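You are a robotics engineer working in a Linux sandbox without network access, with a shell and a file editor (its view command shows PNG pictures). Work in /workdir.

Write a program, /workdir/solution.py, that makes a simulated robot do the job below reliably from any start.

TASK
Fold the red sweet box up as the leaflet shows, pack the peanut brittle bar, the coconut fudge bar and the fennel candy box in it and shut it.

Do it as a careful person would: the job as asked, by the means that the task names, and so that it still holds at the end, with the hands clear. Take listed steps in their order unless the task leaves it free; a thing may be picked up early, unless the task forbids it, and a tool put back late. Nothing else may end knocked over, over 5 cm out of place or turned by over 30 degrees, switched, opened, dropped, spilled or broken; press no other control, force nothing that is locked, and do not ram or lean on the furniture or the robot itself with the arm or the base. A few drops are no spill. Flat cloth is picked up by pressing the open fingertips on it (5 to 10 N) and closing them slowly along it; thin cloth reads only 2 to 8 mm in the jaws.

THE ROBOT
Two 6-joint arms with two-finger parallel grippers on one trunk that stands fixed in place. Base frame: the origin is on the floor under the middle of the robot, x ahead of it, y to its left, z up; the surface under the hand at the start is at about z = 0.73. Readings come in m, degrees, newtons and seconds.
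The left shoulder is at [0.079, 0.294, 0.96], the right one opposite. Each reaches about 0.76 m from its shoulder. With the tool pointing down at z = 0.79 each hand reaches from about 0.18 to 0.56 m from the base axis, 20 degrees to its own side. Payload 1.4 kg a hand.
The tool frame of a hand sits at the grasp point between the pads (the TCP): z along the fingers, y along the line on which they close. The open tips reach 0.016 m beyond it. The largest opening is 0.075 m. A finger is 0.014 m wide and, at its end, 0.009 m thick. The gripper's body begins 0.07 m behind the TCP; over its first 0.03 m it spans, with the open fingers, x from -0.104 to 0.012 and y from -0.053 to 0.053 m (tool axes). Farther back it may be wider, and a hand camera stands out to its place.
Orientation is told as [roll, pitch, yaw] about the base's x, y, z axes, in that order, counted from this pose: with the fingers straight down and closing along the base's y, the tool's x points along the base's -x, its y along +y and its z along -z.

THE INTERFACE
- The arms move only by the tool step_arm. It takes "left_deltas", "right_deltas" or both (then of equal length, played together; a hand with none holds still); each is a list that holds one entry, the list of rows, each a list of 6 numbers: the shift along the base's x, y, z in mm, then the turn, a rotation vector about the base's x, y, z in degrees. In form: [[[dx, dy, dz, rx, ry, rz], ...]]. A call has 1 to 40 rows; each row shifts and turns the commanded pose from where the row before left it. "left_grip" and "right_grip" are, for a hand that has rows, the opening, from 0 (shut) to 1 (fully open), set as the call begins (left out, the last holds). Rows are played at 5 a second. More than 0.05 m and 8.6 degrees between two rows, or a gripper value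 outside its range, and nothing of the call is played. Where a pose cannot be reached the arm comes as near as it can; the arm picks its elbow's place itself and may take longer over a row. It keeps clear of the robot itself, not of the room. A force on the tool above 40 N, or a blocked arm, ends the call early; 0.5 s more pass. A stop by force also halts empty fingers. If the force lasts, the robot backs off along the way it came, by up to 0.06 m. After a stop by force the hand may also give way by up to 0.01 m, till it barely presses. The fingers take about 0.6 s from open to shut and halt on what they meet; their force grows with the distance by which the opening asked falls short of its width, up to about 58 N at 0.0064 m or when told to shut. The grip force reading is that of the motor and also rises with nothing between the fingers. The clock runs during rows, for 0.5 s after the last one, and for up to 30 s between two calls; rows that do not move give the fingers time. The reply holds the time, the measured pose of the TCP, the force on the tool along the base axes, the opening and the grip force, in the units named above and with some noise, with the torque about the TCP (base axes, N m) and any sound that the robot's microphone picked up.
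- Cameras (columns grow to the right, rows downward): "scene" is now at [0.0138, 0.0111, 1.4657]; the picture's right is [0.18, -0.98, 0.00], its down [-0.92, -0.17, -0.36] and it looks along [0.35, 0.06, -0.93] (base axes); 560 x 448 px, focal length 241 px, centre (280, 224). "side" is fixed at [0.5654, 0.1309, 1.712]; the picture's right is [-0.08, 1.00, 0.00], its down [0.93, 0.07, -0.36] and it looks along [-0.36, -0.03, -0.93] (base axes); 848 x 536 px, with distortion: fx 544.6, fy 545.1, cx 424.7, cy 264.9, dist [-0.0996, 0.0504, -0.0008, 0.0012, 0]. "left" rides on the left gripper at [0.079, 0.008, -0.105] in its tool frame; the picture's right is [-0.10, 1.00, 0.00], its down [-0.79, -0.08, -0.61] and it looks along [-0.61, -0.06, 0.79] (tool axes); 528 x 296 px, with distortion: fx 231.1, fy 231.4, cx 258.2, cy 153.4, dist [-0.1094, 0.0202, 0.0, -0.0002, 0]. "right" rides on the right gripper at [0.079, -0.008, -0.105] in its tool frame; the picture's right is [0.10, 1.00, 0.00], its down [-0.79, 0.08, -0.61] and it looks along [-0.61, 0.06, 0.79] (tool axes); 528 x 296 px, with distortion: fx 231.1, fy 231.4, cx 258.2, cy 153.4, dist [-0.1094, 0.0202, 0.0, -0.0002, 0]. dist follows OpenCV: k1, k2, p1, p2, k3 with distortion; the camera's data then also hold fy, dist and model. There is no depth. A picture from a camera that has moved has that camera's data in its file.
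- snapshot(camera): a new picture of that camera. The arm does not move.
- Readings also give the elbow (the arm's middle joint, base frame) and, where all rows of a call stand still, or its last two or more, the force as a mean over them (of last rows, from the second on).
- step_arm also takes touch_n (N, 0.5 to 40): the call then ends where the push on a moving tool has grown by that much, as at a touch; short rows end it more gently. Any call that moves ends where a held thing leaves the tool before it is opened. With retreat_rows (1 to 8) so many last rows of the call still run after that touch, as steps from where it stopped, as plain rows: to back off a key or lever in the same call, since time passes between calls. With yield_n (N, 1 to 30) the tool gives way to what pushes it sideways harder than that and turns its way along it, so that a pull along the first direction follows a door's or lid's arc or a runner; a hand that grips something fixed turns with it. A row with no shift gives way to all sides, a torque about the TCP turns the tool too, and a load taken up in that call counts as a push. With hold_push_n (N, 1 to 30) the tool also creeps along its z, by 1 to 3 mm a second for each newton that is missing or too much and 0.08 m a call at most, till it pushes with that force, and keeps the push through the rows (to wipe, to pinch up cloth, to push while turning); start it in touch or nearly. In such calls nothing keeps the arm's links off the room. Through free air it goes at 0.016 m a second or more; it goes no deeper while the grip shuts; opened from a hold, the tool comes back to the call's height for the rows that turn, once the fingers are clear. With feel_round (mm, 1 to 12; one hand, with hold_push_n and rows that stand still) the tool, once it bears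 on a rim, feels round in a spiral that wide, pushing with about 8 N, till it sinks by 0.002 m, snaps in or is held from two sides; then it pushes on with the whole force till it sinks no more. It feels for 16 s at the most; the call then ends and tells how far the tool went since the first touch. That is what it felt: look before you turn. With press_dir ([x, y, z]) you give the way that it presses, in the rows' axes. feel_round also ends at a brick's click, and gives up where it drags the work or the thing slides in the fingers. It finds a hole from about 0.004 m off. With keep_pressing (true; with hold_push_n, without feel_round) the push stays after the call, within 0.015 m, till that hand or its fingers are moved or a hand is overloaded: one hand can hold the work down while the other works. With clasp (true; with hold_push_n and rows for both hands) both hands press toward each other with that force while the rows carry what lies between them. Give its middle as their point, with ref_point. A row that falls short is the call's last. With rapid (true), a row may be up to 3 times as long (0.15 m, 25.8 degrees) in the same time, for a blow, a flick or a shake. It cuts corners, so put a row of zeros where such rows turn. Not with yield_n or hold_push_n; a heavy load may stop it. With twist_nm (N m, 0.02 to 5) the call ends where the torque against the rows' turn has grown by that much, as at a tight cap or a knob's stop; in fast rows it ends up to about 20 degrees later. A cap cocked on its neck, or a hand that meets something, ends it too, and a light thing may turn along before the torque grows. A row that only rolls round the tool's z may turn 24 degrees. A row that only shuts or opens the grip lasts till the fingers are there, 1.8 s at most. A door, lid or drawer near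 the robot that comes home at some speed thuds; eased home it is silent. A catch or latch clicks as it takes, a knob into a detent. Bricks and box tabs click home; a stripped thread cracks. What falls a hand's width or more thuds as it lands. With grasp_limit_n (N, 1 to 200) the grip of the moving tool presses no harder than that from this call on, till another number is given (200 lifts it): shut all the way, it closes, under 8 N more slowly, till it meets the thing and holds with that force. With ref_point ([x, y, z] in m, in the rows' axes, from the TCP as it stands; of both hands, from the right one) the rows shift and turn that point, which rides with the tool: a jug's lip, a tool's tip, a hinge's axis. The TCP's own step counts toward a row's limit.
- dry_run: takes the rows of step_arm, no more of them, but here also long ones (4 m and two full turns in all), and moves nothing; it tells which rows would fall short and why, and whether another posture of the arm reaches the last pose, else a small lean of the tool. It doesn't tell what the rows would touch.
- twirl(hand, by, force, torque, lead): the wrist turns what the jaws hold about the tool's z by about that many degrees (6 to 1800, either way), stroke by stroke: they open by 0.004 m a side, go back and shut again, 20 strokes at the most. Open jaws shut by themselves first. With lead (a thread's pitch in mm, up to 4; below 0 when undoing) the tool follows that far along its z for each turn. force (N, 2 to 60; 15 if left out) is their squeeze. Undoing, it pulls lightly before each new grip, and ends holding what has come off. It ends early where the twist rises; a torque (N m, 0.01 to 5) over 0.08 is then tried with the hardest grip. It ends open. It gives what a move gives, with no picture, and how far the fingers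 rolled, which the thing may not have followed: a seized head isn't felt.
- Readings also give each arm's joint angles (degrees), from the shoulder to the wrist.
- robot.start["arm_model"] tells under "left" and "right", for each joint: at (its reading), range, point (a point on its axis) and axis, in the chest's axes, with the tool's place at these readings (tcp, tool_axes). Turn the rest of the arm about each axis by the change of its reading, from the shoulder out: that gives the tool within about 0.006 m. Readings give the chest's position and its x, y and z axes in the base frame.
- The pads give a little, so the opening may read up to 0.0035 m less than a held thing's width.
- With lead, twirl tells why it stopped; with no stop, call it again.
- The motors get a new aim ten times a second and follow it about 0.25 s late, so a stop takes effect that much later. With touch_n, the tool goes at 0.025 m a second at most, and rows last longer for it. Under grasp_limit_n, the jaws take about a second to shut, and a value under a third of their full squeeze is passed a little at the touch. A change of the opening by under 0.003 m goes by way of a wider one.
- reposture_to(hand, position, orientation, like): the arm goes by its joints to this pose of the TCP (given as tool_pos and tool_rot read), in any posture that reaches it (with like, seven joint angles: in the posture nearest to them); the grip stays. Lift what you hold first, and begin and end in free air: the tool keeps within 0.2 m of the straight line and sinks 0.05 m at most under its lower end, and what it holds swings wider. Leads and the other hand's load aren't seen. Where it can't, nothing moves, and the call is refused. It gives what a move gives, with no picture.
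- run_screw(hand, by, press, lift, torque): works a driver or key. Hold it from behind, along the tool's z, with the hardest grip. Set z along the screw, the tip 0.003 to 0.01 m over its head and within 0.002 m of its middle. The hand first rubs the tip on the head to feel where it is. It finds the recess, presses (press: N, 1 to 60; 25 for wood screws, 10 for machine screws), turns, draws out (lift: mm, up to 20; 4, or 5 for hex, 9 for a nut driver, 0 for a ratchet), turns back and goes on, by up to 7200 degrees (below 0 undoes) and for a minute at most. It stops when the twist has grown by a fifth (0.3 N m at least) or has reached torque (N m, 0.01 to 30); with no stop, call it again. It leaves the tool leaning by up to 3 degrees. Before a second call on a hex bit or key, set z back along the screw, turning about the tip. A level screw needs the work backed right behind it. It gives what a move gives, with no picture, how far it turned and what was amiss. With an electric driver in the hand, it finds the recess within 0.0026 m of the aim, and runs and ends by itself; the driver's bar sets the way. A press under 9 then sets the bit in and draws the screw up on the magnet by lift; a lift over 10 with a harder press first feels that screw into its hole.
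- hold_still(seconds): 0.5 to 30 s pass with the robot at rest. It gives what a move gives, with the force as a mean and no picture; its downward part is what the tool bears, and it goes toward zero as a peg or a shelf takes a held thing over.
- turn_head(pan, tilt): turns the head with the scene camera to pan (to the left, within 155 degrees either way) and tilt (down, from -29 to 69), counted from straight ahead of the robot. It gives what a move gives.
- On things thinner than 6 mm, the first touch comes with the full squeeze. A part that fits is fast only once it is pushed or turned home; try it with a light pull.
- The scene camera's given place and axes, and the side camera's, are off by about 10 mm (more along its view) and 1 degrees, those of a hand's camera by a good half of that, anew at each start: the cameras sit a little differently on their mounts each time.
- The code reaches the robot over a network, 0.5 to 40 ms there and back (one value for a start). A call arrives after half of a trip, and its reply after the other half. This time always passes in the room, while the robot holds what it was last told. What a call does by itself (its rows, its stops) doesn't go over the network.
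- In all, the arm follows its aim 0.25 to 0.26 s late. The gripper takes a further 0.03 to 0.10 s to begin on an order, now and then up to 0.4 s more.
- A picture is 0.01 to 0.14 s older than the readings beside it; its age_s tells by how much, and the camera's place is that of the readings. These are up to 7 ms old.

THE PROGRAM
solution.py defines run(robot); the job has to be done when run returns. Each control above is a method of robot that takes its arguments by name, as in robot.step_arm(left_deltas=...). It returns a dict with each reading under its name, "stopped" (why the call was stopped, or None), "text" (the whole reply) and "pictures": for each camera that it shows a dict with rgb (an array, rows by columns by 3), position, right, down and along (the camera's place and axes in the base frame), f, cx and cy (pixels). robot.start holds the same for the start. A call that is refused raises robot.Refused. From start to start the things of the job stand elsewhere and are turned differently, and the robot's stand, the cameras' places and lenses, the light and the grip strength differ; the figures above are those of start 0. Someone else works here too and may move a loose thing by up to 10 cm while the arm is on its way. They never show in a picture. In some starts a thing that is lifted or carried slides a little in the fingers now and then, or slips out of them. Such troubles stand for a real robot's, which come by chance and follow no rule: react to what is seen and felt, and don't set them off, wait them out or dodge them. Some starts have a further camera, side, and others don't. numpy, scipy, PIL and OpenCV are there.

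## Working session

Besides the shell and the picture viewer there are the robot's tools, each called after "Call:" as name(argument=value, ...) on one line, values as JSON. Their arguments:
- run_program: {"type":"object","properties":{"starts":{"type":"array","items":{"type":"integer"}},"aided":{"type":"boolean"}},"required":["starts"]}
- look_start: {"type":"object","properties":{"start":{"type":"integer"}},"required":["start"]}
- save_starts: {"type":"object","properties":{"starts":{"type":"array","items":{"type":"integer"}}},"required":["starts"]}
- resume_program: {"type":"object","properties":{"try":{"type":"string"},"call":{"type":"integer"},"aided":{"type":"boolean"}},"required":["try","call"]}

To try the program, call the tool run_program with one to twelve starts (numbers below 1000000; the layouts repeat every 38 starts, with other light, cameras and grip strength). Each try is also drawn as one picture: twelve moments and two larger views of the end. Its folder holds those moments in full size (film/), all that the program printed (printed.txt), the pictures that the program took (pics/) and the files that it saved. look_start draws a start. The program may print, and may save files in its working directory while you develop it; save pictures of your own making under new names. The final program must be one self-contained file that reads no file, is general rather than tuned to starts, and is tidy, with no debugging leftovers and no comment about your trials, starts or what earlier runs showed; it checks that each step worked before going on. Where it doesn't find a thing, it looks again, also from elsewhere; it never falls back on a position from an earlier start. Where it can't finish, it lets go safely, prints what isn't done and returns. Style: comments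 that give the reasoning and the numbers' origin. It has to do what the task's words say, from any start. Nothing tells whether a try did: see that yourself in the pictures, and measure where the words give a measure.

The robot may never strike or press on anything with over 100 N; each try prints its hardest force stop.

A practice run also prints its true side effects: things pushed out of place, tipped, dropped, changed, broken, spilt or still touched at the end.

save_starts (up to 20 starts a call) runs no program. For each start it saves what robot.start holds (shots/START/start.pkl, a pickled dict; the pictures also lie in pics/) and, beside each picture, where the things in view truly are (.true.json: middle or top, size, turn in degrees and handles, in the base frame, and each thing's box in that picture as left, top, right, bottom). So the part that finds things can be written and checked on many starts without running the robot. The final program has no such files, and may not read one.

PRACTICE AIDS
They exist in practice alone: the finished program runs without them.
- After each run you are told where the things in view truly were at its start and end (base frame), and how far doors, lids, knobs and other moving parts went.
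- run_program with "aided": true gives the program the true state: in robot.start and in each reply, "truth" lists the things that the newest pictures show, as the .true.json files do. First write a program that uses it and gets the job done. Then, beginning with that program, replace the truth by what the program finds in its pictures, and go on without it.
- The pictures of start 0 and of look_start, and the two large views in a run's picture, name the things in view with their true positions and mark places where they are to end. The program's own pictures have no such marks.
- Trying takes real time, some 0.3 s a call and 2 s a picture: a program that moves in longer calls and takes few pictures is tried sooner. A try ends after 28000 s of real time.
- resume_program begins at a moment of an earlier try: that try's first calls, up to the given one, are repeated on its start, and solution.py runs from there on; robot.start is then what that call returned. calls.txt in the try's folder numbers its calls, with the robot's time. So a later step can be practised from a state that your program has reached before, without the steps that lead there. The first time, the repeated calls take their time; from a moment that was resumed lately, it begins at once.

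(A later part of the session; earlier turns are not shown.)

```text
truly, at the end (base frame, m): red sweet box middle [0.406, 0.183, 0.731], turned -66.0 degrees; peanut brittle bar middle [0.401, 0.185, 0.741], turned 114.0 degrees; red sweet box inside top [0.41, 0.185, 0.733], turned -66.0 degrees; coconut fudge bar middle [0.188, 0.526, 0.738], turned -150.0 degrees; fennel candy box middle [0.425, 0.457, 0.739], turned -30.0 degrees; red sweet box tuck flap middle [0.479, 0.216, 0.939], turned to -0.0 degrees (shut 90.0, open 0.0); red sweet box left lid wing middle [0.427, 0.309, 0.854], turned to 0.1 degrees (shut 90.0, open 0.0); red sweet box lid middle [0.47, 0.213, 0.853], turned to -1.5 degrees (shut 90.0, open 0.0); red sweet box left wall top middle [0.369, 0.266, 0.797], turned to 83.5 degrees (shut 90.0, open 0.0); red sweet box right lid wing middle [0.514, 0.116, 0.854], turned to 0.2 degrees (shut 90.0, open 0.0); red sweet box left inner wall middle [0.371, 0.262, 0.765], turned to 95.9 degrees (shut 90.0, open 0.0); red sweet box left outer wall middle [0.368, 0.269, 0.764], turned to 89.6 degrees (shut 90.0, open 0.0); red sweet box left front ear middle [0.339, 0.252, 0.763], turned to 89.5 degrees (shut 90.0, open 0.0); red sweet box left back ear middle [0.401, 0.28, 0.765], turned to 89.5 degrees (shut 90.0, open 0.0); red sweet box front wall middle [0.353, 0.159, 0.764], turned to 90.1 degrees (shut 90.0, open 0.0); red sweet box right wall top middle [0.444, 0.101, 0.797], turned to 85.4 degrees (shut 90.0, open 0.0)
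truly, parts that move: red sweet box front wall turns from 90 (shut) to 0 (open) degrees: 0 at the start, 0 to 153.1 on the way, 90.1 at the end; red sweet box left front ear turns from 90 (shut) to 0 (open) degrees: -0 at the start, -46.6 to 151.4 on the way, 89.5 at the end; red sweet box left inner wall turns from 90 (shut) to 0 (open) degrees: 0 at the start, 0 to 110.8 on the way, 95.9 at the end; red sweet box right front ear turns from 90 (shut) to 0 (open) degrees: -0 at the start, -46.6 to 149.8 on the way, 89.5 at the end; red sweet box left wall top turns from 90 (shut) to 0 (open) degrees: 0 at the start, -2 to 98.1 on the way, 83.5 at the end; red sweet box left back ear turns from 90 (shut) to 0 (open) degrees: 0 at the start, -26.2 to 162 on the way, 89.5 at the end; red sweet box left outer wall turns from 90 (shut) to 0 (open) degrees: -0 at the start, -0.1 to 90.4 on the way, 89.6 at the end; red sweet box left lid wing turns from 90 (shut) to 0 (open) degrees: 0 at the start, -2 to 0.4 on the way, 0.1 at the end
survey():1 front():5 back():3 ear(1,back):1 ear(1,front):1 ear(-1,back):1 ear(-1,front):2 side(-1):5 side(1):3 pack(peanutbri:1 troubles 10
EXC 991 Enough('tries pack(coconutfudgebar)') if n[0]>D.tries.get(name.split('(')[0],5): raise Enough('tries '+name)
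calls 991 clock 1825 real 3958 cpu 331

start 17: the program ran to its end; ended at 1683 s after 847 calls; force stops 0; side effects: none; picture: runs/097_start17/film.png
truly, at the start (base frame, m): red sweet box middle [0.245, -0.218, 0.731], turned -114.0 degrees; peanut brittle bar middle [0.264, 0.109, 0.738], turned 169.0 degrees; red sweet box inside top [0.249, -0.219, 0.733], turned -114.0 degrees; coconut fudge bar middle [0.261, 0.292, 0.738], turned -45.0 degrees; fennel candy box middle [0.369, 0.167, 0.739], turned -100.0 degrees; red sweet box left back ear middle [0.374, -0.147, 0.731], turned to 0.0 degrees (shut 90.0, open 0.0); red sweet box left outer wall middle [0.295, -0.102, 0.731], turned to -0.0 degrees (shut 90.0, open 0.0); red sweet box left wall top middle [0.31, -0.069, 0.731], turned to 0.0 degrees (shut 90.0, open 0.0); red sweet box left lid wing middle [0.454, -0.193, 0.731], turned to 0.0 degrees (shut 90.0, open 0.0); red sweet box left inner wall middle [0.324, -0.037, 0.731], turned to 0.0 degrees (shut 90.0, open 0.0); red sweet box back wall middle [0.329, -0.254, 0.731], turned to -0.0 degrees (shut 90.0, open 0.0); red sweet box lid middle [0.411, -0.29, 0.731], turned to -0.0 degrees (shut 90.0, open 0.0); red sweet box left front ear middle [0.209, -0.075, 0.731], turned to -0.0 degrees (shut 90.0, open 0.0); leaflet middle [0.594, 0.259, 0.863], turned -91.0 degrees; red sweet box front wall middle [0.161, -0.181, 0.731], turned to 0.0 degrees (shut 90.0, open 0.0); red sweet box tuck flap middle [0.49, -0.325, 0.731], turned to -0.0 degrees (shut 90.0, open 0.0)
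truly, at the end (base frame, m): red sweet box middle [0.385, -0.048, 0.731], turned -90.0 degrees; peanut brittle bar middle [0.376, -0.038, 0.741], turned -89.0 degrees; red sweet box inside top [0.389, -0.048, 0.733], turned -90.0 degrees; coconut fudge bar middle [0.38, -0.047, 0.757], turned -93.0 degrees; fennel candy box middle [0.377, -0.035, 0.775], turned -87.0 degrees; red sweet box front wall middle [0.326, -0.047, 0.764], turned to 89.2 degrees (shut 90.0, open 0.0); red sweet box tuck flap middle [0.329, -0.047, 0.763], turned to 88.5 degrees (shut 90.0, open 0.0); red sweet box right wall top middle [0.385, -0.138, 0.797], turned to 80.7 degrees (shut 90.0, open 0.0); red sweet box lid middle [0.386, -0.048, 0.794], turned to 91.1 degrees (shut 90.0, open 0.0); red sweet box right front ear middle [0.352, -0.138, 0.763], turned to 89.5 degrees (shut 90.0, open 0.0); red sweet box right lid wing middle [0.386, -0.125, 0.77], turned to 100.4 degrees (shut 90.0, open 0.0); red sweet box right inner wall middle [0.385, -0.134, 0.766], turned to 98.6 degrees (shut 90.0, open 0.0); red sweet box right outer wall middle [0.385, -0.141, 0.764], turned to 89.6 degrees (shut 90.0, open 0.0); red sweet box left wall top middle [0.386, 0.043, 0.797], turned to 82.8 degrees (shut 90.0, open 0.0); red sweet box right back ear middle [0.417, -0.138, 0.762], turned to 89.5 degrees (shut 90.0, open 0.0); red sweet box left front ear middle [0.353, 0.043, 0.763], turned to 89.5 degrees (shut 90.0, open 0.0)
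truly, parts that move: red sweet box left back ear turns from 90 (shut) to 0 (open) degrees: 0 at the start, -29.9 to 159 on the way, 89.5 at the end; red sweet box left outer wall turns from 90 (shut) to 0 (open) degrees: -0 at the start, -0.1 to 90.4 on the way, 89.6 at the end; red sweet box left wall top turns from 90 (shut) to 0 (open) degrees: 0 at the start, -2.7 to 95.2 on the way, 82.8 at the end; red sweet box left lid wing turns from 90 (shut) to 0 (open) degrees: 0 at the start, -0.4 to 172 on the way, 100.5 at the end; red sweet box left inner wall turns from 90 (shut) to 0 (open) degrees: 0 at the start, -0.8 to 111 on the way, 96.5 at the end; red sweet box back wall turns from 90 (shut) to 0 (open) degrees: -0 at the start, -0.1 to 148.6 on the way, 91.2 at the end; red sweet box lid turns from 90 (shut) to 0 (open) degrees: -0 at the start, -5.6 to 91.2 on the way, 91.1 at the end; red sweet box left front ear turns from 90 (shut) to 0 (open) degrees: -0 at the start, -45.8 to 150.3 on the way, 89.5 at the end
survey():1 front():6 back():3 ear(1,back):1 ear(1,front):1 ear(-1,back):1 ear(-1,front):1 side(-1):5 side(1):3 pack(peanutbri:1 pack(coconutfu:1 pack(fennelcan:1 wing(1):1 wing(-1):1 flap():1 shut_lid():1 troubles 0
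calls 847 clock 1683 real 4140 cpu 351

start 18: the program ran to its end; ended at 1908 s after 1026 calls; force stops 0; side effects: none; picture: runs/097_start18/film.png
truly, at the start (base frame, m): red sweet box middle [0.356, -0.171, 0.731], turned -120.0 degrees; peanut brittle bar middle [0.268, 0.302, 0.738], turned -105.0 degrees; red sweet box inside top [0.36, -0.173, 0.733], turned -120.0 degrees; coconut fudge bar middle [0.267, 0.169, 0.738], turned 51.0 degrees; fennel candy box middle [0.382, 0.156, 0.739], turned 67.0 degrees; red sweet box front wall middle [0.277, -0.126, 0.731], turned to 0.0 degrees (shut 90.0, open 0.0); red sweet box left front ear middle [0.336, -0.025, 0.731], turned to -0.0 degrees (shut 90.0, open 0.0); red sweet box left outer wall middle [0.419, -0.062, 0.731], turned to -0.0 degrees (shut 90.0, open 0.0); red sweet box right front ear middle [0.22, -0.227, 0.731], turned to -0.0 degrees (shut 90.0, open 0.0); red sweet box left wall top middle [0.436, -0.03, 0.731], turned to 0.0 degrees (shut 90.0, open 0.0); red sweet box back wall middle [0.436, -0.217, 0.731], turned to -0.0 degrees (shut 90.0, open 0.0); leaflet middle [0.57, 0.258, 0.863], turned -96.0 degrees; red sweet box right outer wall middle [0.294, -0.281, 0.731], turned to -0.0 degrees (shut 90.0, open 0.0); red sweet box left back ear middle [0.492, -0.115, 0.731], turned to 0.0 degrees (shut 90.0, open 0.0); red sweet box left inner wall middle [0.454, 0.0, 0.731], turned to 0.0 degrees (shut 90.0, open 0.0); red sweet box right wall top middle [0.276, -0.312, 0.731], turned to 0.0 degrees (shut 90.0, open 0.0)
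truly, at the end (base frame, m): red sweet box middle [0.316, -0.06, 0.731], turned -102.0 degrees; peanut brittle bar middle [0.308, -0.056, 0.741], turned 75.0 degrees; red sweet box inside top [0.32, -0.061, 0.733], turned -102.0 degrees; coconut fudge bar middle [0.234, 0.214, 0.738], turned 48.0 degrees; fennel candy box middle [0.286, 0.205, 0.739], turned 48.0 degrees; red sweet box left wall top middle [0.335, 0.028, 0.797], turned to 84.7 degrees (shut 90.0, open 0.0); red sweet box left outer wall middle [0.335, 0.032, 0.764], turned to 89.6 degrees (shut 90.0, open 0.0); red sweet box left inner wall middle [0.334, 0.025, 0.765], turned to 94.7 degrees (shut 90.0, open 0.0); red sweet box left lid wing middle [0.407, 0.029, 0.854], turned to 0.1 degrees (shut 90.0, open 0.0); red sweet box left back ear middle [0.369, 0.021, 0.765], turned to 89.5 degrees (shut 90.0, open 0.0); red sweet box right lid wing middle [0.363, -0.178, 0.854], turned to -0.5 degrees (shut 90.0, open 0.0); red sweet box front wall middle [0.258, -0.047, 0.764], turned to 90.6 degrees (shut 90.0, open 0.0); red sweet box lid middle [0.385, -0.075, 0.853], turned to -1.1 degrees (shut 90.0, open 0.0); red sweet box tuck flap middle [0.393, -0.076, 0.939], turned to -0.0 degrees (shut 90.0, open 0.0); red sweet box right wall top middle [0.297, -0.148, 0.797], turned to 82.8 degrees (shut 90.0, open 0.0); red sweet box back wall middle [0.376, -0.073, 0.764], turned to 85.2 degrees (shut 90.0, open 0.0)
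truly, parts that move: red sweet box front wall turns from 90 (shut) to 0 (open) degrees: 0 at the start, 0 to 153.9 on the way, 90.6 at the end; red sweet box left front ear turns from 90 (shut) to 0 (open) degrees: -0 at the start, -49.9 to 150.5 on the way, 89.5 at the end; red sweet box left outer wall turns from 90 (shut) to 0 (open) degrees: -0 at the start, -0.1 to 90.4 on the way, 89.6 at the end; red sweet box right front ear turns from 90 (shut) to 0 (open) degrees: -0 at the start, -49.9 to 150.2 on the way, 89.5 at the end; red sweet box left wall top turns from 90 (shut) to 0 (open) degrees: 0 at the start, -2.8 to 97 on the way, 84.7 at the end; red sweet box back wall turns from 90 (shut) to 0 (open) degrees: -0 at the start, -0.1 to 148.1 on the way, 85.2 at the end; red sweet box right outer wall turns from 90 (shut) to 0 (open) degrees: -0 at the start, -0.2 to 90.4 on the way, 89.6 at the end; red sweet box left back ear turns from 90 (shut) to 0 (open) degrees: 0 at the start, -27.8 to 157.8 on the way, 89.5 at the end
survey():1 front():4 back():5 ear(1,back):2 ear(1,front):1 ear(-1,back):3 ear(-1,front):1 side(-1):5 side(1):3 pack(peanutbri:2 troubles 13
EXC 1026 Enough('troubles') if D.troubles>D.most: raise Enough('troubles')
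calls 1026 clock 1908 real 4016 cpu 387

start 21: the program ran to its end; ended at 1856 s after 911 calls; force stops 0; side effects: none; picture: runs/097_start21/film.png
truly, at the start (base frame, m): red sweet box middle [0.3, -0.134, 0.731], turned -103.0 degrees; peanut brittle bar middle [0.227, 0.296, 0.738], turned -37.0 degrees; red sweet box inside top [0.304, -0.135, 0.733], turned -103.0 degrees; coconut fudge bar middle [0.391, 0.133, 0.738], turned 146.0 degrees; fennel candy box middle [0.354, 0.319, 0.739], turned 103.0 degrees; red sweet box front wall middle [0.211, -0.113, 0.731], turned to 0.0 degrees (shut 90.0, open 0.0); red sweet box left front ear middle [0.238, 0.0, 0.731], turned to -0.0 degrees (shut 90.0, open 0.0); red sweet box left outer wall middle [0.328, -0.011, 0.731], turned to -0.0 degrees (shut 90.0, open 0.0); red sweet box left wall top middle [0.336, 0.024, 0.731], turned to 0.0 degrees (shut 90.0, open 0.0); red sweet box back wall middle [0.389, -0.154, 0.731], turned to -0.0 degrees (shut 90.0, open 0.0); red sweet box left back ear middle [0.414, -0.04, 0.731], turned to 0.0 degrees (shut 90.0, open 0.0); red sweet box left inner wall middle [0.344, 0.059, 0.731], turned to 0.0 degrees (shut 90.0, open 0.0); red sweet box right front ear middle [0.186, -0.227, 0.731], turned to -0.0 degrees (shut 90.0, open 0.0); red sweet box right outer wall middle [0.272, -0.257, 0.731], turned to -0.0 degrees (shut 90.0, open 0.0); red sweet box right back ear middle [0.362, -0.267, 0.731], turned to 0.0 degrees (shut 90.0, open 0.0); red sweet box right wall top middle [0.264, -0.292, 0.731], turned to 0.0 degrees (shut 90.0, open 0.0)
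truly, at the end (base frame, m): red sweet box middle [0.362, -0.037, 0.731], turned -90.0 degrees; peanut brittle bar middle [0.351, -0.04, 0.741], turned -92.0 degrees; red sweet box inside top [0.366, -0.037, 0.733], turned -90.0 degrees; coconut fudge bar middle [0.351, -0.039, 0.757], turned 89.0 degrees; fennel candy box middle [0.352, -0.033, 0.775], turned -90.0 degrees; red sweet box right wall top middle [0.361, -0.127, 0.797], turned to 81.2 degrees (shut 90.0, open 0.0); red sweet box lid middle [0.362, -0.037, 0.794], turned to 91.5 degrees (shut 90.0, open 0.0); red sweet box front wall middle [0.302, -0.037, 0.764], turned to 89.1 degrees (shut 90.0, open 0.0); red sweet box tuck flap middle [0.305, -0.037, 0.763], turned to 88.0 degrees (shut 90.0, open 0.0); red sweet box right lid wing middle [0.362, -0.115, 0.77], turned to 100.3 degrees (shut 90.0, open 0.0); red sweet box right front ear middle [0.328, -0.127, 0.763], turned to 89.5 degrees (shut 90.0, open 0.0); red sweet box right inner wall middle [0.361, -0.124, 0.766], turned to 98.1 degrees (shut 90.0, open 0.0); red sweet box right outer wall middle [0.361, -0.131, 0.764], turned to 89.6 degrees (shut 90.0, open 0.0); red sweet box right back ear middle [0.393, -0.127, 0.762], turned to 89.5 degrees (shut 90.0, open 0.0); red sweet box left wall top middle [0.362, 0.053, 0.797], turned to 81.2 degrees (shut 90.0, open 0.0); red sweet box back wall middle [0.42, -0.037, 0.764], turned to 90.8 degrees (shut 90.0, open 0.0)
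truly, parts that move: red sweet box front wall turns from 90 (shut) to 0 (open) degrees: 0 at the start, 0 to 151.7 on the way, 89.1 at the end; red sweet box left front ear turns from 90 (shut) to 0 (open) degrees: -0 at the start, -40.9 to 151.1 on the way, 89.5 at the end; red sweet box left outer wall turns from 90 (shut) to 0 (open) degrees: -0 at the start, -0.1 to 90.4 on the way, 89.6 at the end; red sweet box left wall top turns from 90 (shut) to 0 (open) degrees: 0 at the start, -1.2 to 97.6 on the way, 81.2 at the end; red sweet box back wall turns from 90 (shut) to 0 (open) degrees: -0 at the start, -0.1 to 147.7 on the way, 90.8 at the end; red sweet box left back ear turns from 90 (shut) to 0 (open) degrees: 0 at the start, -27.8 to 160.8 on the way, 89.5 at the end; red sweet box left inner wall turns from 90 (shut) to 0 (open) degrees: 0 at the start, 0 to 111.3 on the way, 98.1 at the end; red sweet box right front ear turns from 90 (shut) to 0 (open) degrees: -0 at the start, -40.9 to 149.8 on the way, 89.5 at the end
survey():1 front():5 back():3 ear(1,back):1 ear(1,front):1 ear(-1,back):1 ear(-1,front):1 side(-1):4 side(1):5 pack(peanutbri:1 pack(coconutfu:1 pack(fennelcan:1 wing(1):1 wing(-1):1 flap():1 shut_lid():2 troubles 2
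calls 911 clock 1856 real 4283 cpu 444

start 23: the program ran to its end; ended at 1782 s after 895 calls; force stops 0; side effects: none; picture: runs/097_start23/film.png
truly, at the start (base frame, m): red sweet box middle [0.423, -0.038, 0.731], turned 140.0 degrees; peanut brittle bar middle [0.302, 0.228, 0.738], turned 75.0 degrees; red sweet box inside top [0.42, -0.041, 0.733], turned 140.0 degrees; coconut fudge bar middle [0.418, 0.206, 0.738], turned -140.0 degrees; fennel candy box middle [0.541, 0.126, 0.739], turned 113.0 degrees; red sweet box right lid wing middle [0.224, -0.109, 0.731], turned to 0.0 degrees (shut 90.0, open 0.0); red sweet box right back ear middle [0.276, -0.033, 0.731], turned to 0.0 degrees (shut 90.0, open 0.0); red sweet box right inner wall middle [0.272, 0.088, 0.731], turned to 0.0 degrees (shut 90.0, open 0.0); red sweet box lid middle [0.306, -0.177, 0.731], turned to -0.0 degrees (shut 90.0, open 0.0); red sweet box right wall top middle [0.299, 0.066, 0.731], turned to 0.0 degrees (shut 90.0, open 0.0); red sweet box back wall middle [0.364, -0.108, 0.731], turned to -0.0 degrees (shut 90.0, open 0.0); red sweet box right front ear middle [0.392, 0.106, 0.731], turned to -0.0 degrees (shut 90.0, open 0.0); red sweet box right outer wall middle [0.326, 0.043, 0.731], turned to -0.0 degrees (shut 90.0, open 0.0); red sweet box tuck flap middle [0.251, -0.243, 0.731], turned to -0.0 degrees (shut 90.0, open 0.0); red sweet box left lid wing middle [0.387, -0.246, 0.731], turned to 0.0 degrees (shut 90.0, open 0.0); red sweet box left back ear middle [0.454, -0.182, 0.731], turned to 0.0 degrees (shut 90.0, open 0.0)
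truly, at the end (base frame, m): red sweet box middle [0.383, -0.038, 0.731], turned -100.0 degrees; peanut brittle bar middle [0.374, -0.032, 0.741], turned -100.0 degrees; red sweet box inside top [0.387, -0.039, 0.733], turned -100.0 degrees; coconut fudge bar middle [0.377, -0.037, 0.757], turned 80.0 degrees; fennel candy box middle [0.378, -0.031, 0.775], turned 82.0 degrees; red sweet box right wall top middle [0.368, -0.127, 0.797], turned to 83.2 degrees (shut 90.0, open 0.0); red sweet box right front ear middle [0.336, -0.121, 0.763], turned to 89.5 degrees (shut 90.0, open 0.0); red sweet box front wall middle [0.325, -0.028, 0.764], turned to 90.1 degrees (shut 90.0, open 0.0); red sweet box tuck flap middle [0.328, -0.029, 0.763], turned to 87.5 degrees (shut 90.0, open 0.0); red sweet box lid middle [0.385, -0.039, 0.794], turned to 92.0 degrees (shut 90.0, open 0.0); red sweet box right lid wing middle [0.372, -0.115, 0.77], turned to 100.7 degrees (shut 90.0, open 0.0); red sweet box right inner wall middle [0.368, -0.123, 0.765], turned to 96.1 degrees (shut 90.0, open 0.0); red sweet box right outer wall middle [0.367, -0.13, 0.764], turned to 89.6 degrees (shut 90.0, open 0.0); red sweet box right back ear middle [0.4, -0.133, 0.763], turned to 89.5 degrees (shut 90.0, open 0.0); red sweet box left wall top middle [0.399, 0.05, 0.797], turned to 82.4 degrees (shut 90.0, open 0.0); red sweet box back wall middle [0.441, -0.049, 0.764], turned to 90.3 degrees (shut 90.0, open 0.0)
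truly, parts that move: red sweet box right lid wing turns from 90 (shut) to 0 (open) degrees: 0 at the start, -2.2 to 172 on the way, 100.7 at the end; red sweet box right back ear turns from 90 (shut) to 0 (open) degrees: 0 at the start, -26.2 to 153.7 on the way, 89.5 at the end; red sweet box right inner wall turns from 90 (shut) to 0 (open) degrees: 0 at the start, -0.3 to 111.7 on the way, 96.1 at the end; red sweet box lid turns from 90 (shut) to 0 (open) degrees: -0 at the start, -5.9 to 92 on the way, 92 at the end; red sweet box right wall top turns from 90 (shut) to 0 (open) degrees: 0 at the start, -3.4 to 97.5 on the way, 83.2 at the end; red sweet box back wall turns from 90 (shut) to 0 (open) degrees: -0 at the start, -0.1 to 148.4 on the way, 90.3 at the end; red sweet box right front ear turns from 90 (shut) to 0 (open) degrees: -0 at the start, -52.5 to 150.4 on the way, 89.5 at the end; red sweet box right outer wall turns from 90 (shut) to 0 (open) degrees: -0 at the start, -0.3 to 90.4 on the way, 89.6 at the end
survey():1 front():7 back():3 ear(1,back):1 ear(1,front):2 ear(-1,back):1 ear(-1,front):1 side(-1):4 side(1):5 pack(peanutbri:1 pack(coconutfu:1 pack(fennelcan:1 wing(1):1 wing(-1):1 flap():1 shut_lid():1 troubles 1
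calls 895 clock 1782 real 4072 cpu 371

start 24: the program ran to its end; ended at 2355 s after 1154 calls; force stops 0; side effects: none; picture: runs/097_start24/film.png
truly, at the start (base frame, m): red sweet box middle [0.355, -0.199, 0.731], turned -99.0 degrees; peanut brittle bar middle [0.247, 0.108, 0.738], turned 180.0 degrees; red sweet box inside top [0.359, -0.199, 0.733], turned -99.0 degrees; coconut fudge bar middle [0.408, 0.137, 0.738], turned -114.0 degrees; fennel candy box middle [0.3, 0.302, 0.739], turned -102.0 degrees; red sweet box front wall middle [0.265, -0.185, 0.731], turned to 0.0 degrees (shut 90.0, open 0.0); red sweet box left front ear middle [0.283, -0.07, 0.731], turned to -0.0 degrees (shut 90.0, open 0.0); red sweet box left outer wall middle [0.374, -0.074, 0.731], turned to -0.0 degrees (shut 90.0, open 0.0); red sweet box left inner wall middle [0.384, -0.004, 0.731], turned to 0.0 degrees (shut 90.0, open 0.0); red sweet box left wall top middle [0.379, -0.039, 0.731], turned to 0.0 degrees (shut 90.0, open 0.0); red sweet box right front ear middle [0.248, -0.3, 0.731], turned to -0.0 degrees (shut 90.0, open 0.0); red sweet box back wall middle [0.445, -0.212, 0.731], turned to -0.0 degrees (shut 90.0, open 0.0); red sweet box left back ear middle [0.461, -0.097, 0.731], turned to 0.0 degrees (shut 90.0, open 0.0); red sweet box right outer wall middle [0.336, -0.323, 0.731], turned to -0.0 degrees (shut 90.0, open 0.0); red sweet box right wall top middle [0.33, -0.359, 0.731], turned to 0.0 degrees (shut 90.0, open 0.0); red sweet box right back ear middle [0.426, -0.327, 0.731], turned to 0.0 degrees (shut 90.0, open 0.0)
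truly, at the end (base frame, m): red sweet box middle [0.402, 0.085, 0.731], turned -107.0 degrees; peanut brittle bar middle [0.399, 0.083, 0.741], turned -113.0 degrees; red sweet box inside top [0.405, 0.084, 0.733], turned -107.0 degrees; coconut fudge bar middle [0.4, 0.087, 0.757], turned -108.0 degrees; fennel candy box middle [0.399, 0.084, 0.775], turned -108.0 degrees; red sweet box right wall top middle [0.376, -0.002, 0.797], turned to 84.4 degrees (shut 90.0, open 0.0); red sweet box lid middle [0.402, 0.085, 0.794], turned to 91.5 degrees (shut 90.0, open 0.0); red sweet box right lid wing middle [0.381, 0.01, 0.77], turned to 100.8 degrees (shut 90.0, open 0.0); red sweet box right inner wall middle [0.377, 0.002, 0.765], turned to 94.9 degrees (shut 90.0, open 0.0); red sweet box right outer wall middle [0.375, -0.005, 0.764], turned to 89.6 degrees (shut 90.0, open 0.0); red sweet box front wall middle [0.345, 0.102, 0.764], turned to 89.2 degrees (shut 90.0, open 0.0); red sweet box tuck flap middle [0.348, 0.101, 0.763], turned to 88.0 degrees (shut 90.0, open 0.0); red sweet box right back ear middle [0.407, -0.011, 0.762], turned to 89.5 degrees (shut 90.0, open 0.0); red sweet box left wall top middle [0.427, 0.171, 0.797], turned to 80.4 degrees (shut 90.0, open 0.0); red sweet box back wall middle [0.458, 0.068, 0.764], turned to 90.8 degrees (shut 90.0, open 0.0); red sweet box left lid wing middle [0.424, 0.158, 0.771], turned to 102.4 degrees (shut 90.0, open 0.0)
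truly, parts that move: red sweet box front wall turns from 90 (shut) to 0 (open) degrees: 0 at the start, 0 to 152.5 on the way, 89.2 at the end; red sweet box left front ear turns from 90 (shut) to 0 (open) degrees: -0 at the start, -44.6 to 149.6 on the way, 89.5 at the end; red sweet box left outer wall turns from 90 (shut) to 0 (open) degrees: -0 at the start, -0 to 90.4 on the way, 89.6 at the end; red sweet box left inner wall turns from 90 (shut) to 0 (open) degrees: 0 at the start, -0.2 to 112 on the way, 98.8 at the end; red sweet box left wall top turns from 90 (shut) to 0 (open) degrees: 0 at the start, -1.1 to 94.4 on the way, 80.4 at the end; red sweet box right front ear turns from 90 (shut) to 0 (open) degrees: -0 at the start, -44.6 to 150.6 on the way, 89.5 at the end; red sweet box back wall turns from 90 (shut) to 0 (open) degrees: -0 at the start, -0.1 to 147.8 on the way, 90.8 at the end; red sweet box left back ear turns from 90 (shut) to 0 (open) degrees: 0 at the start, -27.8 to 161 on the way, 89.5 at the end
survey():1 front():3 back():4 ear(1,back):1 ear(1,front):1 ear(-1,back):1 ear(-1,front):1 side(-1):5 side(1):4 pack(peanutbri:1 pack(coconutfu:1 pack(fennelcan:1 wing(1):1 wing(-1):2 flap():1 shut_lid():4 troubles 3
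calls 1154 clock 2355 real 5220 cpu 639

start 26: the program ran to its end; ended at 1752 s after 865 calls; force stops 0; side effects: none; picture: runs/097_start26/film.png
truly, at the start (base frame, m): red sweet box middle [0.446, -0.172, 0.731], turned -117.0 degrees; peanut brittle bar middle [0.496, 0.246, 0.738], turned 90.0 degrees; red sweet box inside top [0.45, -0.174, 0.733], turned -117.0 degrees; coconut fudge bar middle [0.623, 0.054, 0.738], turned -163.0 degrees; fennel candy box middle [0.385, 0.083, 0.739], turned 30.0 degrees; red sweet box front wall middle [0.365, -0.132, 0.731], turned to 0.0 degrees (shut 90.0, open 0.0); red sweet box right front ear middle [0.314, -0.236, 0.731], turned to -0.0 degrees (shut 90.0, open 0.0); red sweet box left front ear middle [0.418, -0.028, 0.731], turned to -0.0 degrees (shut 90.0, open 0.0); red sweet box right outer wall middle [0.39, -0.285, 0.731], turned to -0.0 degrees (shut 90.0, open 0.0); red sweet box left outer wall middle [0.503, -0.06, 0.731], turned to -0.0 degrees (shut 90.0, open 0.0); red sweet box right wall top middle [0.374, -0.317, 0.731], turned to 0.0 degrees (shut 90.0, open 0.0); red sweet box left wall top middle [0.519, -0.028, 0.731], turned to 0.0 degrees (shut 90.0, open 0.0); red sweet box right inner wall middle [0.358, -0.349, 0.731], turned to 0.0 degrees (shut 90.0, open 0.0); red sweet box left inner wall middle [0.535, 0.004, 0.731], turned to 0.0 degrees (shut 90.0, open 0.0); red sweet box back wall middle [0.528, -0.213, 0.731], turned to -0.0 degrees (shut 90.0, open 0.0); red sweet box right back ear middle [0.475, -0.317, 0.731], turned to 0.0 degrees (shut 90.0, open 0.0)
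truly, at the end (base frame, m): red sweet box middle [0.413, -0.041, 0.731], turned -112.0 degrees; peanut brittle bar middle [0.407, -0.026, 0.741], turned -109.0 degrees; red sweet box inside top [0.417, -0.042, 0.733], turned -112.0 degrees; coconut fudge bar middle [0.403, -0.037, 0.757], turned 69.0 degrees; fennel candy box middle [0.405, -0.036, 0.775], turned 70.0 degrees; red sweet box right wall top middle [0.38, -0.124, 0.797], turned to 83.0 degrees (shut 90.0, open 0.0); red sweet box right front ear middle [0.349, -0.112, 0.763], turned to 89.5 degrees (shut 90.0, open 0.0); red sweet box right lid wing middle [0.386, -0.113, 0.77], turned to 100.6 degrees (shut 90.0, open 0.0); red sweet box right inner wall middle [0.381, -0.121, 0.765], turned to 96.3 degrees (shut 90.0, open 0.0); red sweet box right outer wall middle [0.379, -0.127, 0.764], turned to 89.6 degrees (shut 90.0, open 0.0); red sweet box lid middle [0.415, -0.041, 0.794], turned to 92.2 degrees (shut 90.0, open 0.0); red sweet box right back ear middle [0.41, -0.136, 0.763], turned to 89.5 degrees (shut 90.0, open 0.0); red sweet box front wall middle [0.358, -0.019, 0.764], turned to 89.3 degrees (shut 90.0, open 0.0); red sweet box tuck flap middle [0.361, -0.02, 0.763], turned to 87.3 degrees (shut 90.0, open 0.0); red sweet box back wall middle [0.468, -0.062, 0.764], turned to 90.1 degrees (shut 90.0, open 0.0); red sweet box left lid wing middle [0.444, 0.031, 0.77], turned to 100.8 degrees (shut 90.0, open 0.0)
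truly, parts that move: red sweet box front wall turns from 90 (shut) to 0 (open) degrees: 0 at the start, 0 to 152.6 on the way, 89.3 at the end; red sweet box right front ear turns from 90 (shut) to 0 (open) degrees: -0 at the start, -44.8 to 150.4 on the way, 89.5 at the end; red sweet box left front ear turns from 90 (shut) to 0 (open) degrees: -0 at the start, -44.8 to 151.1 on the way, 89.5 at the end; red sweet box right outer wall turns from 90 (shut) to 0 (open) degrees: -0 at the start, -0.4 to 90.4 on the way, 89.6 at the end; red sweet box left outer wall turns from 90 (shut) to 0 (open) degrees: -0 at the start, -0.1 to 90.4 on the way, 89.6 at the end; red sweet box right wall top turns from 90 (shut) to 0 (open) degrees: 0 at the start, -0.2 to 99.3 on the way, 83 at the end; red sweet box left wall top turns from 90 (shut) to 0 (open) degrees: 0 at the start, -1.4 to 98.4 on the way, 80.8 at the end; red sweet box right inner wall turns from 90 (shut) to 0 (open) degrees: 0 at the start, 0 to 110.9 on the way, 96.3 at the end
survey():1 front():4 back():3 ear(1,back):1 ear(1,front):1 ear(-1,back):1 ear(-1,front):1 side(-1):4 side(1):4 pack(peanutbri:1 pack(coconutfu:1 pack(fennelcan:1 wing(1):1 wing(-1):1 flap():1 shut_lid():2 troubles 0
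calls 865 clock 1752 real 4086 cpu 376

start 31: the program ran to its end; ended at 1976 s after 1017 calls; force stops 2, the hardest at 40 N; side effects: none; picture: runs/097_start31/film.png
truly, at the start (base frame, m): red sweet box middle [0.321, -0.17, 0.731], turned -142.0 degrees; peanut brittle bar middle [0.554, -0.147, 0.738], turned 176.0 degrees; red sweet box inside top [0.323, -0.173, 0.733], turned -142.0 degrees; coconut fudge bar middle [0.441, 0.083, 0.738], turned 27.0 degrees; fennel candy box middle [0.644, 0.014, 0.739], turned -79.0 degrees; red sweet box right back ear middle [0.285, -0.312, 0.731], turned to 0.0 degrees (shut 90.0, open 0.0); red sweet box back wall middle [0.377, -0.242, 0.731], turned to -0.0 degrees (shut 90.0, open 0.0); red sweet box right outer wall middle [0.222, -0.247, 0.731], turned to -0.0 degrees (shut 90.0, open 0.0); red sweet box right wall top middle [0.193, -0.27, 0.731], turned to 0.0 degrees (shut 90.0, open 0.0); red sweet box right lid wing middle [0.35, -0.378, 0.731], turned to 0.0 degrees (shut 90.0, open 0.0); red sweet box lid middle [0.433, -0.312, 0.731], turned to -0.0 degrees (shut 90.0, open 0.0); red sweet box right inner wall middle [0.166, -0.291, 0.731], turned to 0.0 degrees (shut 90.0, open 0.0); red sweet box right front ear middle [0.174, -0.171, 0.731], turned to -0.0 degrees (shut 90.0, open 0.0); red sweet box front wall middle [0.264, -0.098, 0.731], turned to 0.0 degrees (shut 90.0, open 0.0); red sweet box left back ear middle [0.468, -0.169, 0.731], turned to 0.0 degrees (shut 90.0, open 0.0); red sweet box left outer wall middle [0.42, -0.092, 0.731], turned to -0.0 degrees (shut 90.0, open 0.0)
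truly, at the end (base frame, m): red sweet box middle [0.338, -0.076, 0.731], turned -118.0 degrees; peanut brittle bar middle [0.359, -0.078, 0.741], turned -120.0 degrees; red sweet box inside top [0.341, -0.078, 0.733], turned -118.0 degrees; coconut fudge bar middle [0.319, -0.064, 0.755], turned -120.0 degrees; fennel candy box middle [0.298, -0.051, 0.756], turned -118.0 degrees; red sweet box left lid wing middle [0.453, -0.018, 0.854], turned to -1.3 degrees (shut 90.0, open 0.0); red sweet box tuck flap middle [0.413, -0.117, 0.938], turned to -0.0 degrees (shut 90.0, open 0.0); red sweet box lid middle [0.403, -0.111, 0.853], turned to -1.2 degrees (shut 90.0, open 0.0); red sweet box left wall top middle [0.38, 0.003, 0.797], turned to 81.7 degrees (shut 90.0, open 0.0); red sweet box left back ear middle [0.412, -0.014, 0.765], turned to 89.8 degrees (shut 90.0, open 0.0); red sweet box left outer wall middle [0.382, 0.006, 0.764], turned to 89.6 degrees (shut 90.0, open 0.0); red sweet box left inner wall middle [0.378, 0.0, 0.766], turned to 97.6 degrees (shut 90.0, open 0.0); red sweet box left front ear middle [0.352, 0.018, 0.762], turned to 89.5 degrees (shut 90.0, open 0.0); red sweet box back wall middle [0.393, -0.106, 0.764], turned to 83.6 degrees (shut 90.0, open 0.0); red sweet box right lid wing middle [0.353, -0.205, 0.854], turned to -0.6 degrees (shut 90.0, open 0.0); red sweet box front wall middle [0.286, -0.049, 0.764], turned to 90.9 degrees (shut 90.0, open 0.0)
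truly, parts that move: red sweet box right back ear turns from 90 (shut) to 0 (open) degrees: 0 at the start, -25.5 to 154.7 on the way, 89.5 at the end; red sweet box back wall turns from 90 (shut) to 0 (open) degrees: -0 at the start, -0.1 to 148.2 on the way, 83.6 at the end; red sweet box right outer wall turns from 90 (shut) to 0 (open) degrees: -0 at the start, -0.6 to 90.4 on the way, 89.6 at the end; red sweet box right wall top turns from 90 (shut) to 0 (open) degrees: 0 at the start, -2 to 98.7 on the way, 80.6 at the end; red sweet box right lid wing turns from 90 (shut) to 0 (open) degrees: 0 at the start, -3.2 to 0.1 on the way, -0.6 at the end; red sweet box lid turns from 90 (shut) to 0 (open) degrees: -0 at the start, -3.7 to 9.4 on the way, -1.2 at the end; red sweet box right inner wall turns from 90 (shut) to 0 (open) degrees: 0 at the start, 0 to 110.6 on the way, 98.7 at the end; red sweet box right front ear turns from 90 (shut) to 0 (open) degrees: -0 at the start, -45 to 149.3 on the way, 89.5 at the end
survey():1 front():6 back():4 ear(1,back):1 ear(1,front):1 ear(-1,back):1 ear(-1,front):1 side(-1):5 side(1):3 pack(peanutbri:1 pack(coconutfu:1 pack(fennelcan:2 wing(1):1! troubles 10
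calls 1017 clock 1976 real 4404 cpu 548

start 34: the program ran to its end; ended at 1894 s after 972 calls; force stops 0; side effects: none; picture: runs/097_start34/film.png
truly, at the start (base frame, m): red sweet box middle [0.357, -0.248, 0.731], turned -130.0 degrees; peanut brittle bar middle [0.554, 0.152, 0.738], turned 41.0 degrees; red sweet box inside top [0.36, -0.25, 0.733], turned -130.0 degrees; coconut fudge bar middle [0.472, 0.006, 0.738], turned 157.0 degrees; fennel candy box middle [0.643, 0.044, 0.739], turned 167.0 degrees; red sweet box front wall middle [0.287, -0.19, 0.731], turned to 0.0 degrees (shut 90.0, open 0.0); red sweet box left front ear middle [0.362, -0.101, 0.731], turned to -0.0 degrees (shut 90.0, open 0.0); red sweet box left outer wall middle [0.438, -0.151, 0.731], turned to -0.0 degrees (shut 90.0, open 0.0); red sweet box left wall top middle [0.461, -0.123, 0.731], turned to 0.0 degrees (shut 90.0, open 0.0); red sweet box back wall middle [0.428, -0.306, 0.731], turned to -0.0 degrees (shut 90.0, open 0.0); red sweet box left back ear middle [0.501, -0.216, 0.731], turned to 0.0 degrees (shut 90.0, open 0.0); red sweet box right front ear middle [0.214, -0.28, 0.731], turned to -0.0 degrees (shut 90.0, open 0.0); red sweet box left inner wall middle [0.483, -0.096, 0.731], turned to 0.0 degrees (shut 90.0, open 0.0); red sweet box right outer wall middle [0.277, -0.345, 0.731], turned to -0.0 degrees (shut 90.0, open 0.0); red sweet box right wall top middle [0.254, -0.372, 0.731], turned to 0.0 degrees (shut 90.0, open 0.0); red sweet box right back ear middle [0.352, -0.395, 0.731], turned to 0.0 degrees (shut 90.0, open 0.0)
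truly, at the end (base frame, m): red sweet box middle [0.384, -0.096, 0.731], turned -139.0 degrees; peanut brittle bar middle [0.407, -0.125, 0.752], turned -139.0 degrees; red sweet box inside top [0.386, -0.099, 0.733], turned -139.0 degrees; coconut fudge bar middle [0.268, -0.559, 0.738], turned -180.0 degrees; fennel candy box middle [0.643, 0.044, 0.739], turned 167.0 degrees; red sweet box tuck flap middle [0.414, -0.131, 0.939], turned to -0.2 degrees (shut 90.0, open 0.0); red sweet box lid middle [0.419, -0.137, 0.854], turned to 6.3 degrees (shut 90.0, open 0.0); red sweet box left lid wing middle [0.499, -0.067, 0.854], turned to -0.2 degrees (shut 90.0, open 0.0); red sweet box left wall top middle [0.451, -0.037, 0.797], turned to 81.3 degrees (shut 90.0, open 0.0); red sweet box front wall middle [0.345, -0.052, 0.764], turned to 90.1 degrees (shut 90.0, open 0.0); red sweet box left front ear middle [0.43, -0.012, 0.763], turned to 89.5 degrees (shut 90.0, open 0.0); red sweet box left inner wall middle [0.449, -0.039, 0.766], turned to 98.0 degrees (shut 90.0, open 0.0); red sweet box left outer wall middle [0.454, -0.034, 0.764], turned to 89.6 degrees (shut 90.0, open 0.0); red sweet box right lid wing middle [0.34, -0.207, 0.854], turned to -0.3 degrees (shut 90.0, open 0.0); red sweet box right wall top middle [0.316, -0.156, 0.797], turned to 83.2 degrees (shut 90.0, open 0.0); red sweet box left back ear middle [0.473, -0.061, 0.763], turned to 89.5 degrees (shut 90.0, open 0.0)
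truly, parts that move: red sweet box front wall turns from 90 (shut) to 0 (open) degrees: 0 at the start, 0 to 152.5 on the way, 90.1 at the end; red sweet box left front ear turns from 90 (shut) to 0 (open) degrees: -0 at the start, -44 to 151.5 on the way, 89.5 at the end; red sweet box left outer wall turns from 90 (shut) to 0 (open) degrees: -0 at the start, -0.1 to 90.4 on the way, 89.6 at the end; red sweet box left wall top turns from 90 (shut) to 0 (open) degrees: 0 at the start, -2 to 98.9 on the way, 81.3 at the end; red sweet box back wall turns from 90 (shut) to 0 (open) degrees: -0 at the start, -0.1 to 148.3 on the way, 89.4 at the end; red sweet box left back ear turns from 90 (shut) to 0 (open) degrees: 0 at the start, -28.5 to 158.5 on the way, 89.5 at the end; red sweet box right front ear turns from 90 (shut) to 0 (open) degrees: -0 at the start, -44 to 150.8 on the way, 89.5 at the end; red sweet box left inner wall turns from 90 (shut) to 0 (open) degrees: 0 at the start, -0.1 to 113 on the way, 98 at the end
survey():1 front():5 back():3 ear(1,back):2 ear(1,front):1 ear(-1,back):1 ear(-1,front):1 side(-1):6 side(1):4 pack(peanutbri:2! troubles 10
calls 972 clock 1894 real 4326 cpu 600

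start 35: the program ran to its end; ended at 2114 s after 1028 calls; force stops 0; side effects: none; picture: runs/097_start35/film.png
truly, at the start (base frame, m): red sweet box middle [0.249, -0.147, 0.731], turned -88.0 degrees; peanut brittle bar middle [0.268, 0.307, 0.738], turned 127.0 degrees; red sweet box inside top [0.253, -0.147, 0.733], turned -88.0 degrees; coconut fudge bar middle [0.386, 0.229, 0.738], turned 60.0 degrees; fennel candy box middle [0.346, 0.09, 0.739], turned -142.0 degrees; red sweet box back wall middle [0.341, -0.144, 0.731], turned to -0.0 degrees (shut 90.0, open 0.0); red sweet box left back ear middle [0.335, -0.028, 0.731], turned to 0.0 degrees (shut 90.0, open 0.0); red sweet box left outer wall middle [0.245, -0.021, 0.731], turned to -0.0 degrees (shut 90.0, open 0.0); red sweet box lid middle [0.43, -0.141, 0.731], turned to -0.0 degrees (shut 90.0, open 0.0); red sweet box left lid wing middle [0.427, -0.035, 0.731], turned to 0.0 degrees (shut 90.0, open 0.0); red sweet box left wall top middle [0.244, 0.015, 0.731], turned to 0.0 degrees (shut 90.0, open 0.0); red sweet box right back ear middle [0.343, -0.26, 0.731], turned to 0.0 degrees (shut 90.0, open 0.0); red sweet box front wall middle [0.158, -0.15, 0.731], turned to -0.0 degrees (shut 90.0, open 0.0); red sweet box left inner wall middle [0.242, 0.05, 0.731], turned to 0.0 degrees (shut 90.0, open 0.0); red sweet box left front ear middle [0.155, -0.034, 0.731], turned to -0.0 degrees (shut 90.0, open 0.0); red sweet box right outer wall middle [0.253, -0.273, 0.731], turned to -0.0 degrees (shut 90.0, open 0.0)
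truly, at the end (base frame, m): red sweet box middle [0.371, -0.04, 0.731], turned -101.0 degrees; peanut brittle bar middle [0.364, -0.033, 0.741], turned 79.0 degrees; red sweet box inside top [0.375, -0.041, 0.733], turned -101.0 degrees; coconut fudge bar middle [0.364, -0.038, 0.757], turned -100.0 degrees; fennel candy box middle [0.364, -0.038, 0.775], turned -100.0 degrees; red sweet box right wall top middle [0.354, -0.129, 0.797], turned to 82.1 degrees (shut 90.0, open 0.0); red sweet box right lid wing middle [0.358, -0.116, 0.77], turned to 100.5 degrees (shut 90.0, open 0.0); red sweet box right inner wall middle [0.355, -0.125, 0.765], turned to 97.2 degrees (shut 90.0, open 0.0); red sweet box right outer wall middle [0.354, -0.132, 0.764], turned to 89.6 degrees (shut 90.0, open 0.0); red sweet box lid middle [0.371, -0.04, 0.794], turned to 91.3 degrees (shut 90.0, open 0.0); red sweet box right front ear middle [0.322, -0.122, 0.763], turned to 89.5 degrees (shut 90.0, open 0.0); red sweet box back wall middle [0.428, -0.051, 0.764], turned to 91.0 degrees (shut 90.0, open 0.0); red sweet box tuck flap middle [0.316, -0.03, 0.763], turned to 88.3 degrees (shut 90.0, open 0.0); red sweet box front wall middle [0.313, -0.029, 0.764], turned to 89.3 degrees (shut 90.0, open 0.0); red sweet box left wall top middle [0.388, 0.049, 0.797], turned to 82.0 degrees (shut 90.0, open 0.0); red sweet box left lid wing middle [0.386, 0.036, 0.77], turned to 100.8 degrees (shut 90.0, open 0.0)
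truly, parts that move: red sweet box back wall turns from 90 (shut) to 0 (open) degrees: -0 at the start, -0 to 148.4 on the way, 91 at the end; red sweet box left back ear turns from 90 (shut) to 0 (open) degrees: 0 at the start, -28.9 to 158.5 on the way, 89.5 at the end; red sweet box left outer wall turns from 90 (shut) to 0 (open) degrees: -0 at the start, -0.1 to 90.4 on the way, 89.6 at the end; red sweet box lid turns from 90 (shut) to 0 (open) degrees: -0 at the start, -5.8 to 91.3 on the way, 91.3 at the end; red sweet box left lid wing turns from 90 (shut) to 0 (open) degrees: 0 at the start, -0.3 to 172 on the way, 100.8 at the end; red sweet box left wall top turns from 90 (shut) to 0 (open) degrees: 0 at the start, -1 to 98.6 on the way, 82 at the end; red sweet box right back ear turns from 90 (shut) to 0 (open) degrees: 0 at the start, -26.3 to 158.2 on the way, 89.5 at the end; red sweet box front wall turns from 90 (shut) to 0 (open) degrees: -0 at the start, -0.1 to 154 on the way, 89.3 at the end
survey():1 front():8 back():3 ear(1,back):1 ear(1,front):1 ear(-1,back):1 ear(-1,front):2 side(-1):4 side(1):4 pack(peanutbri:1 pack(coconutfu:3 pack(fennelcan:1 wing(1):1 wing(-1):1 flap():1 shut_lid():1 troubles 3
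calls 1028 clock 2114 real 4888 cpu 543
```

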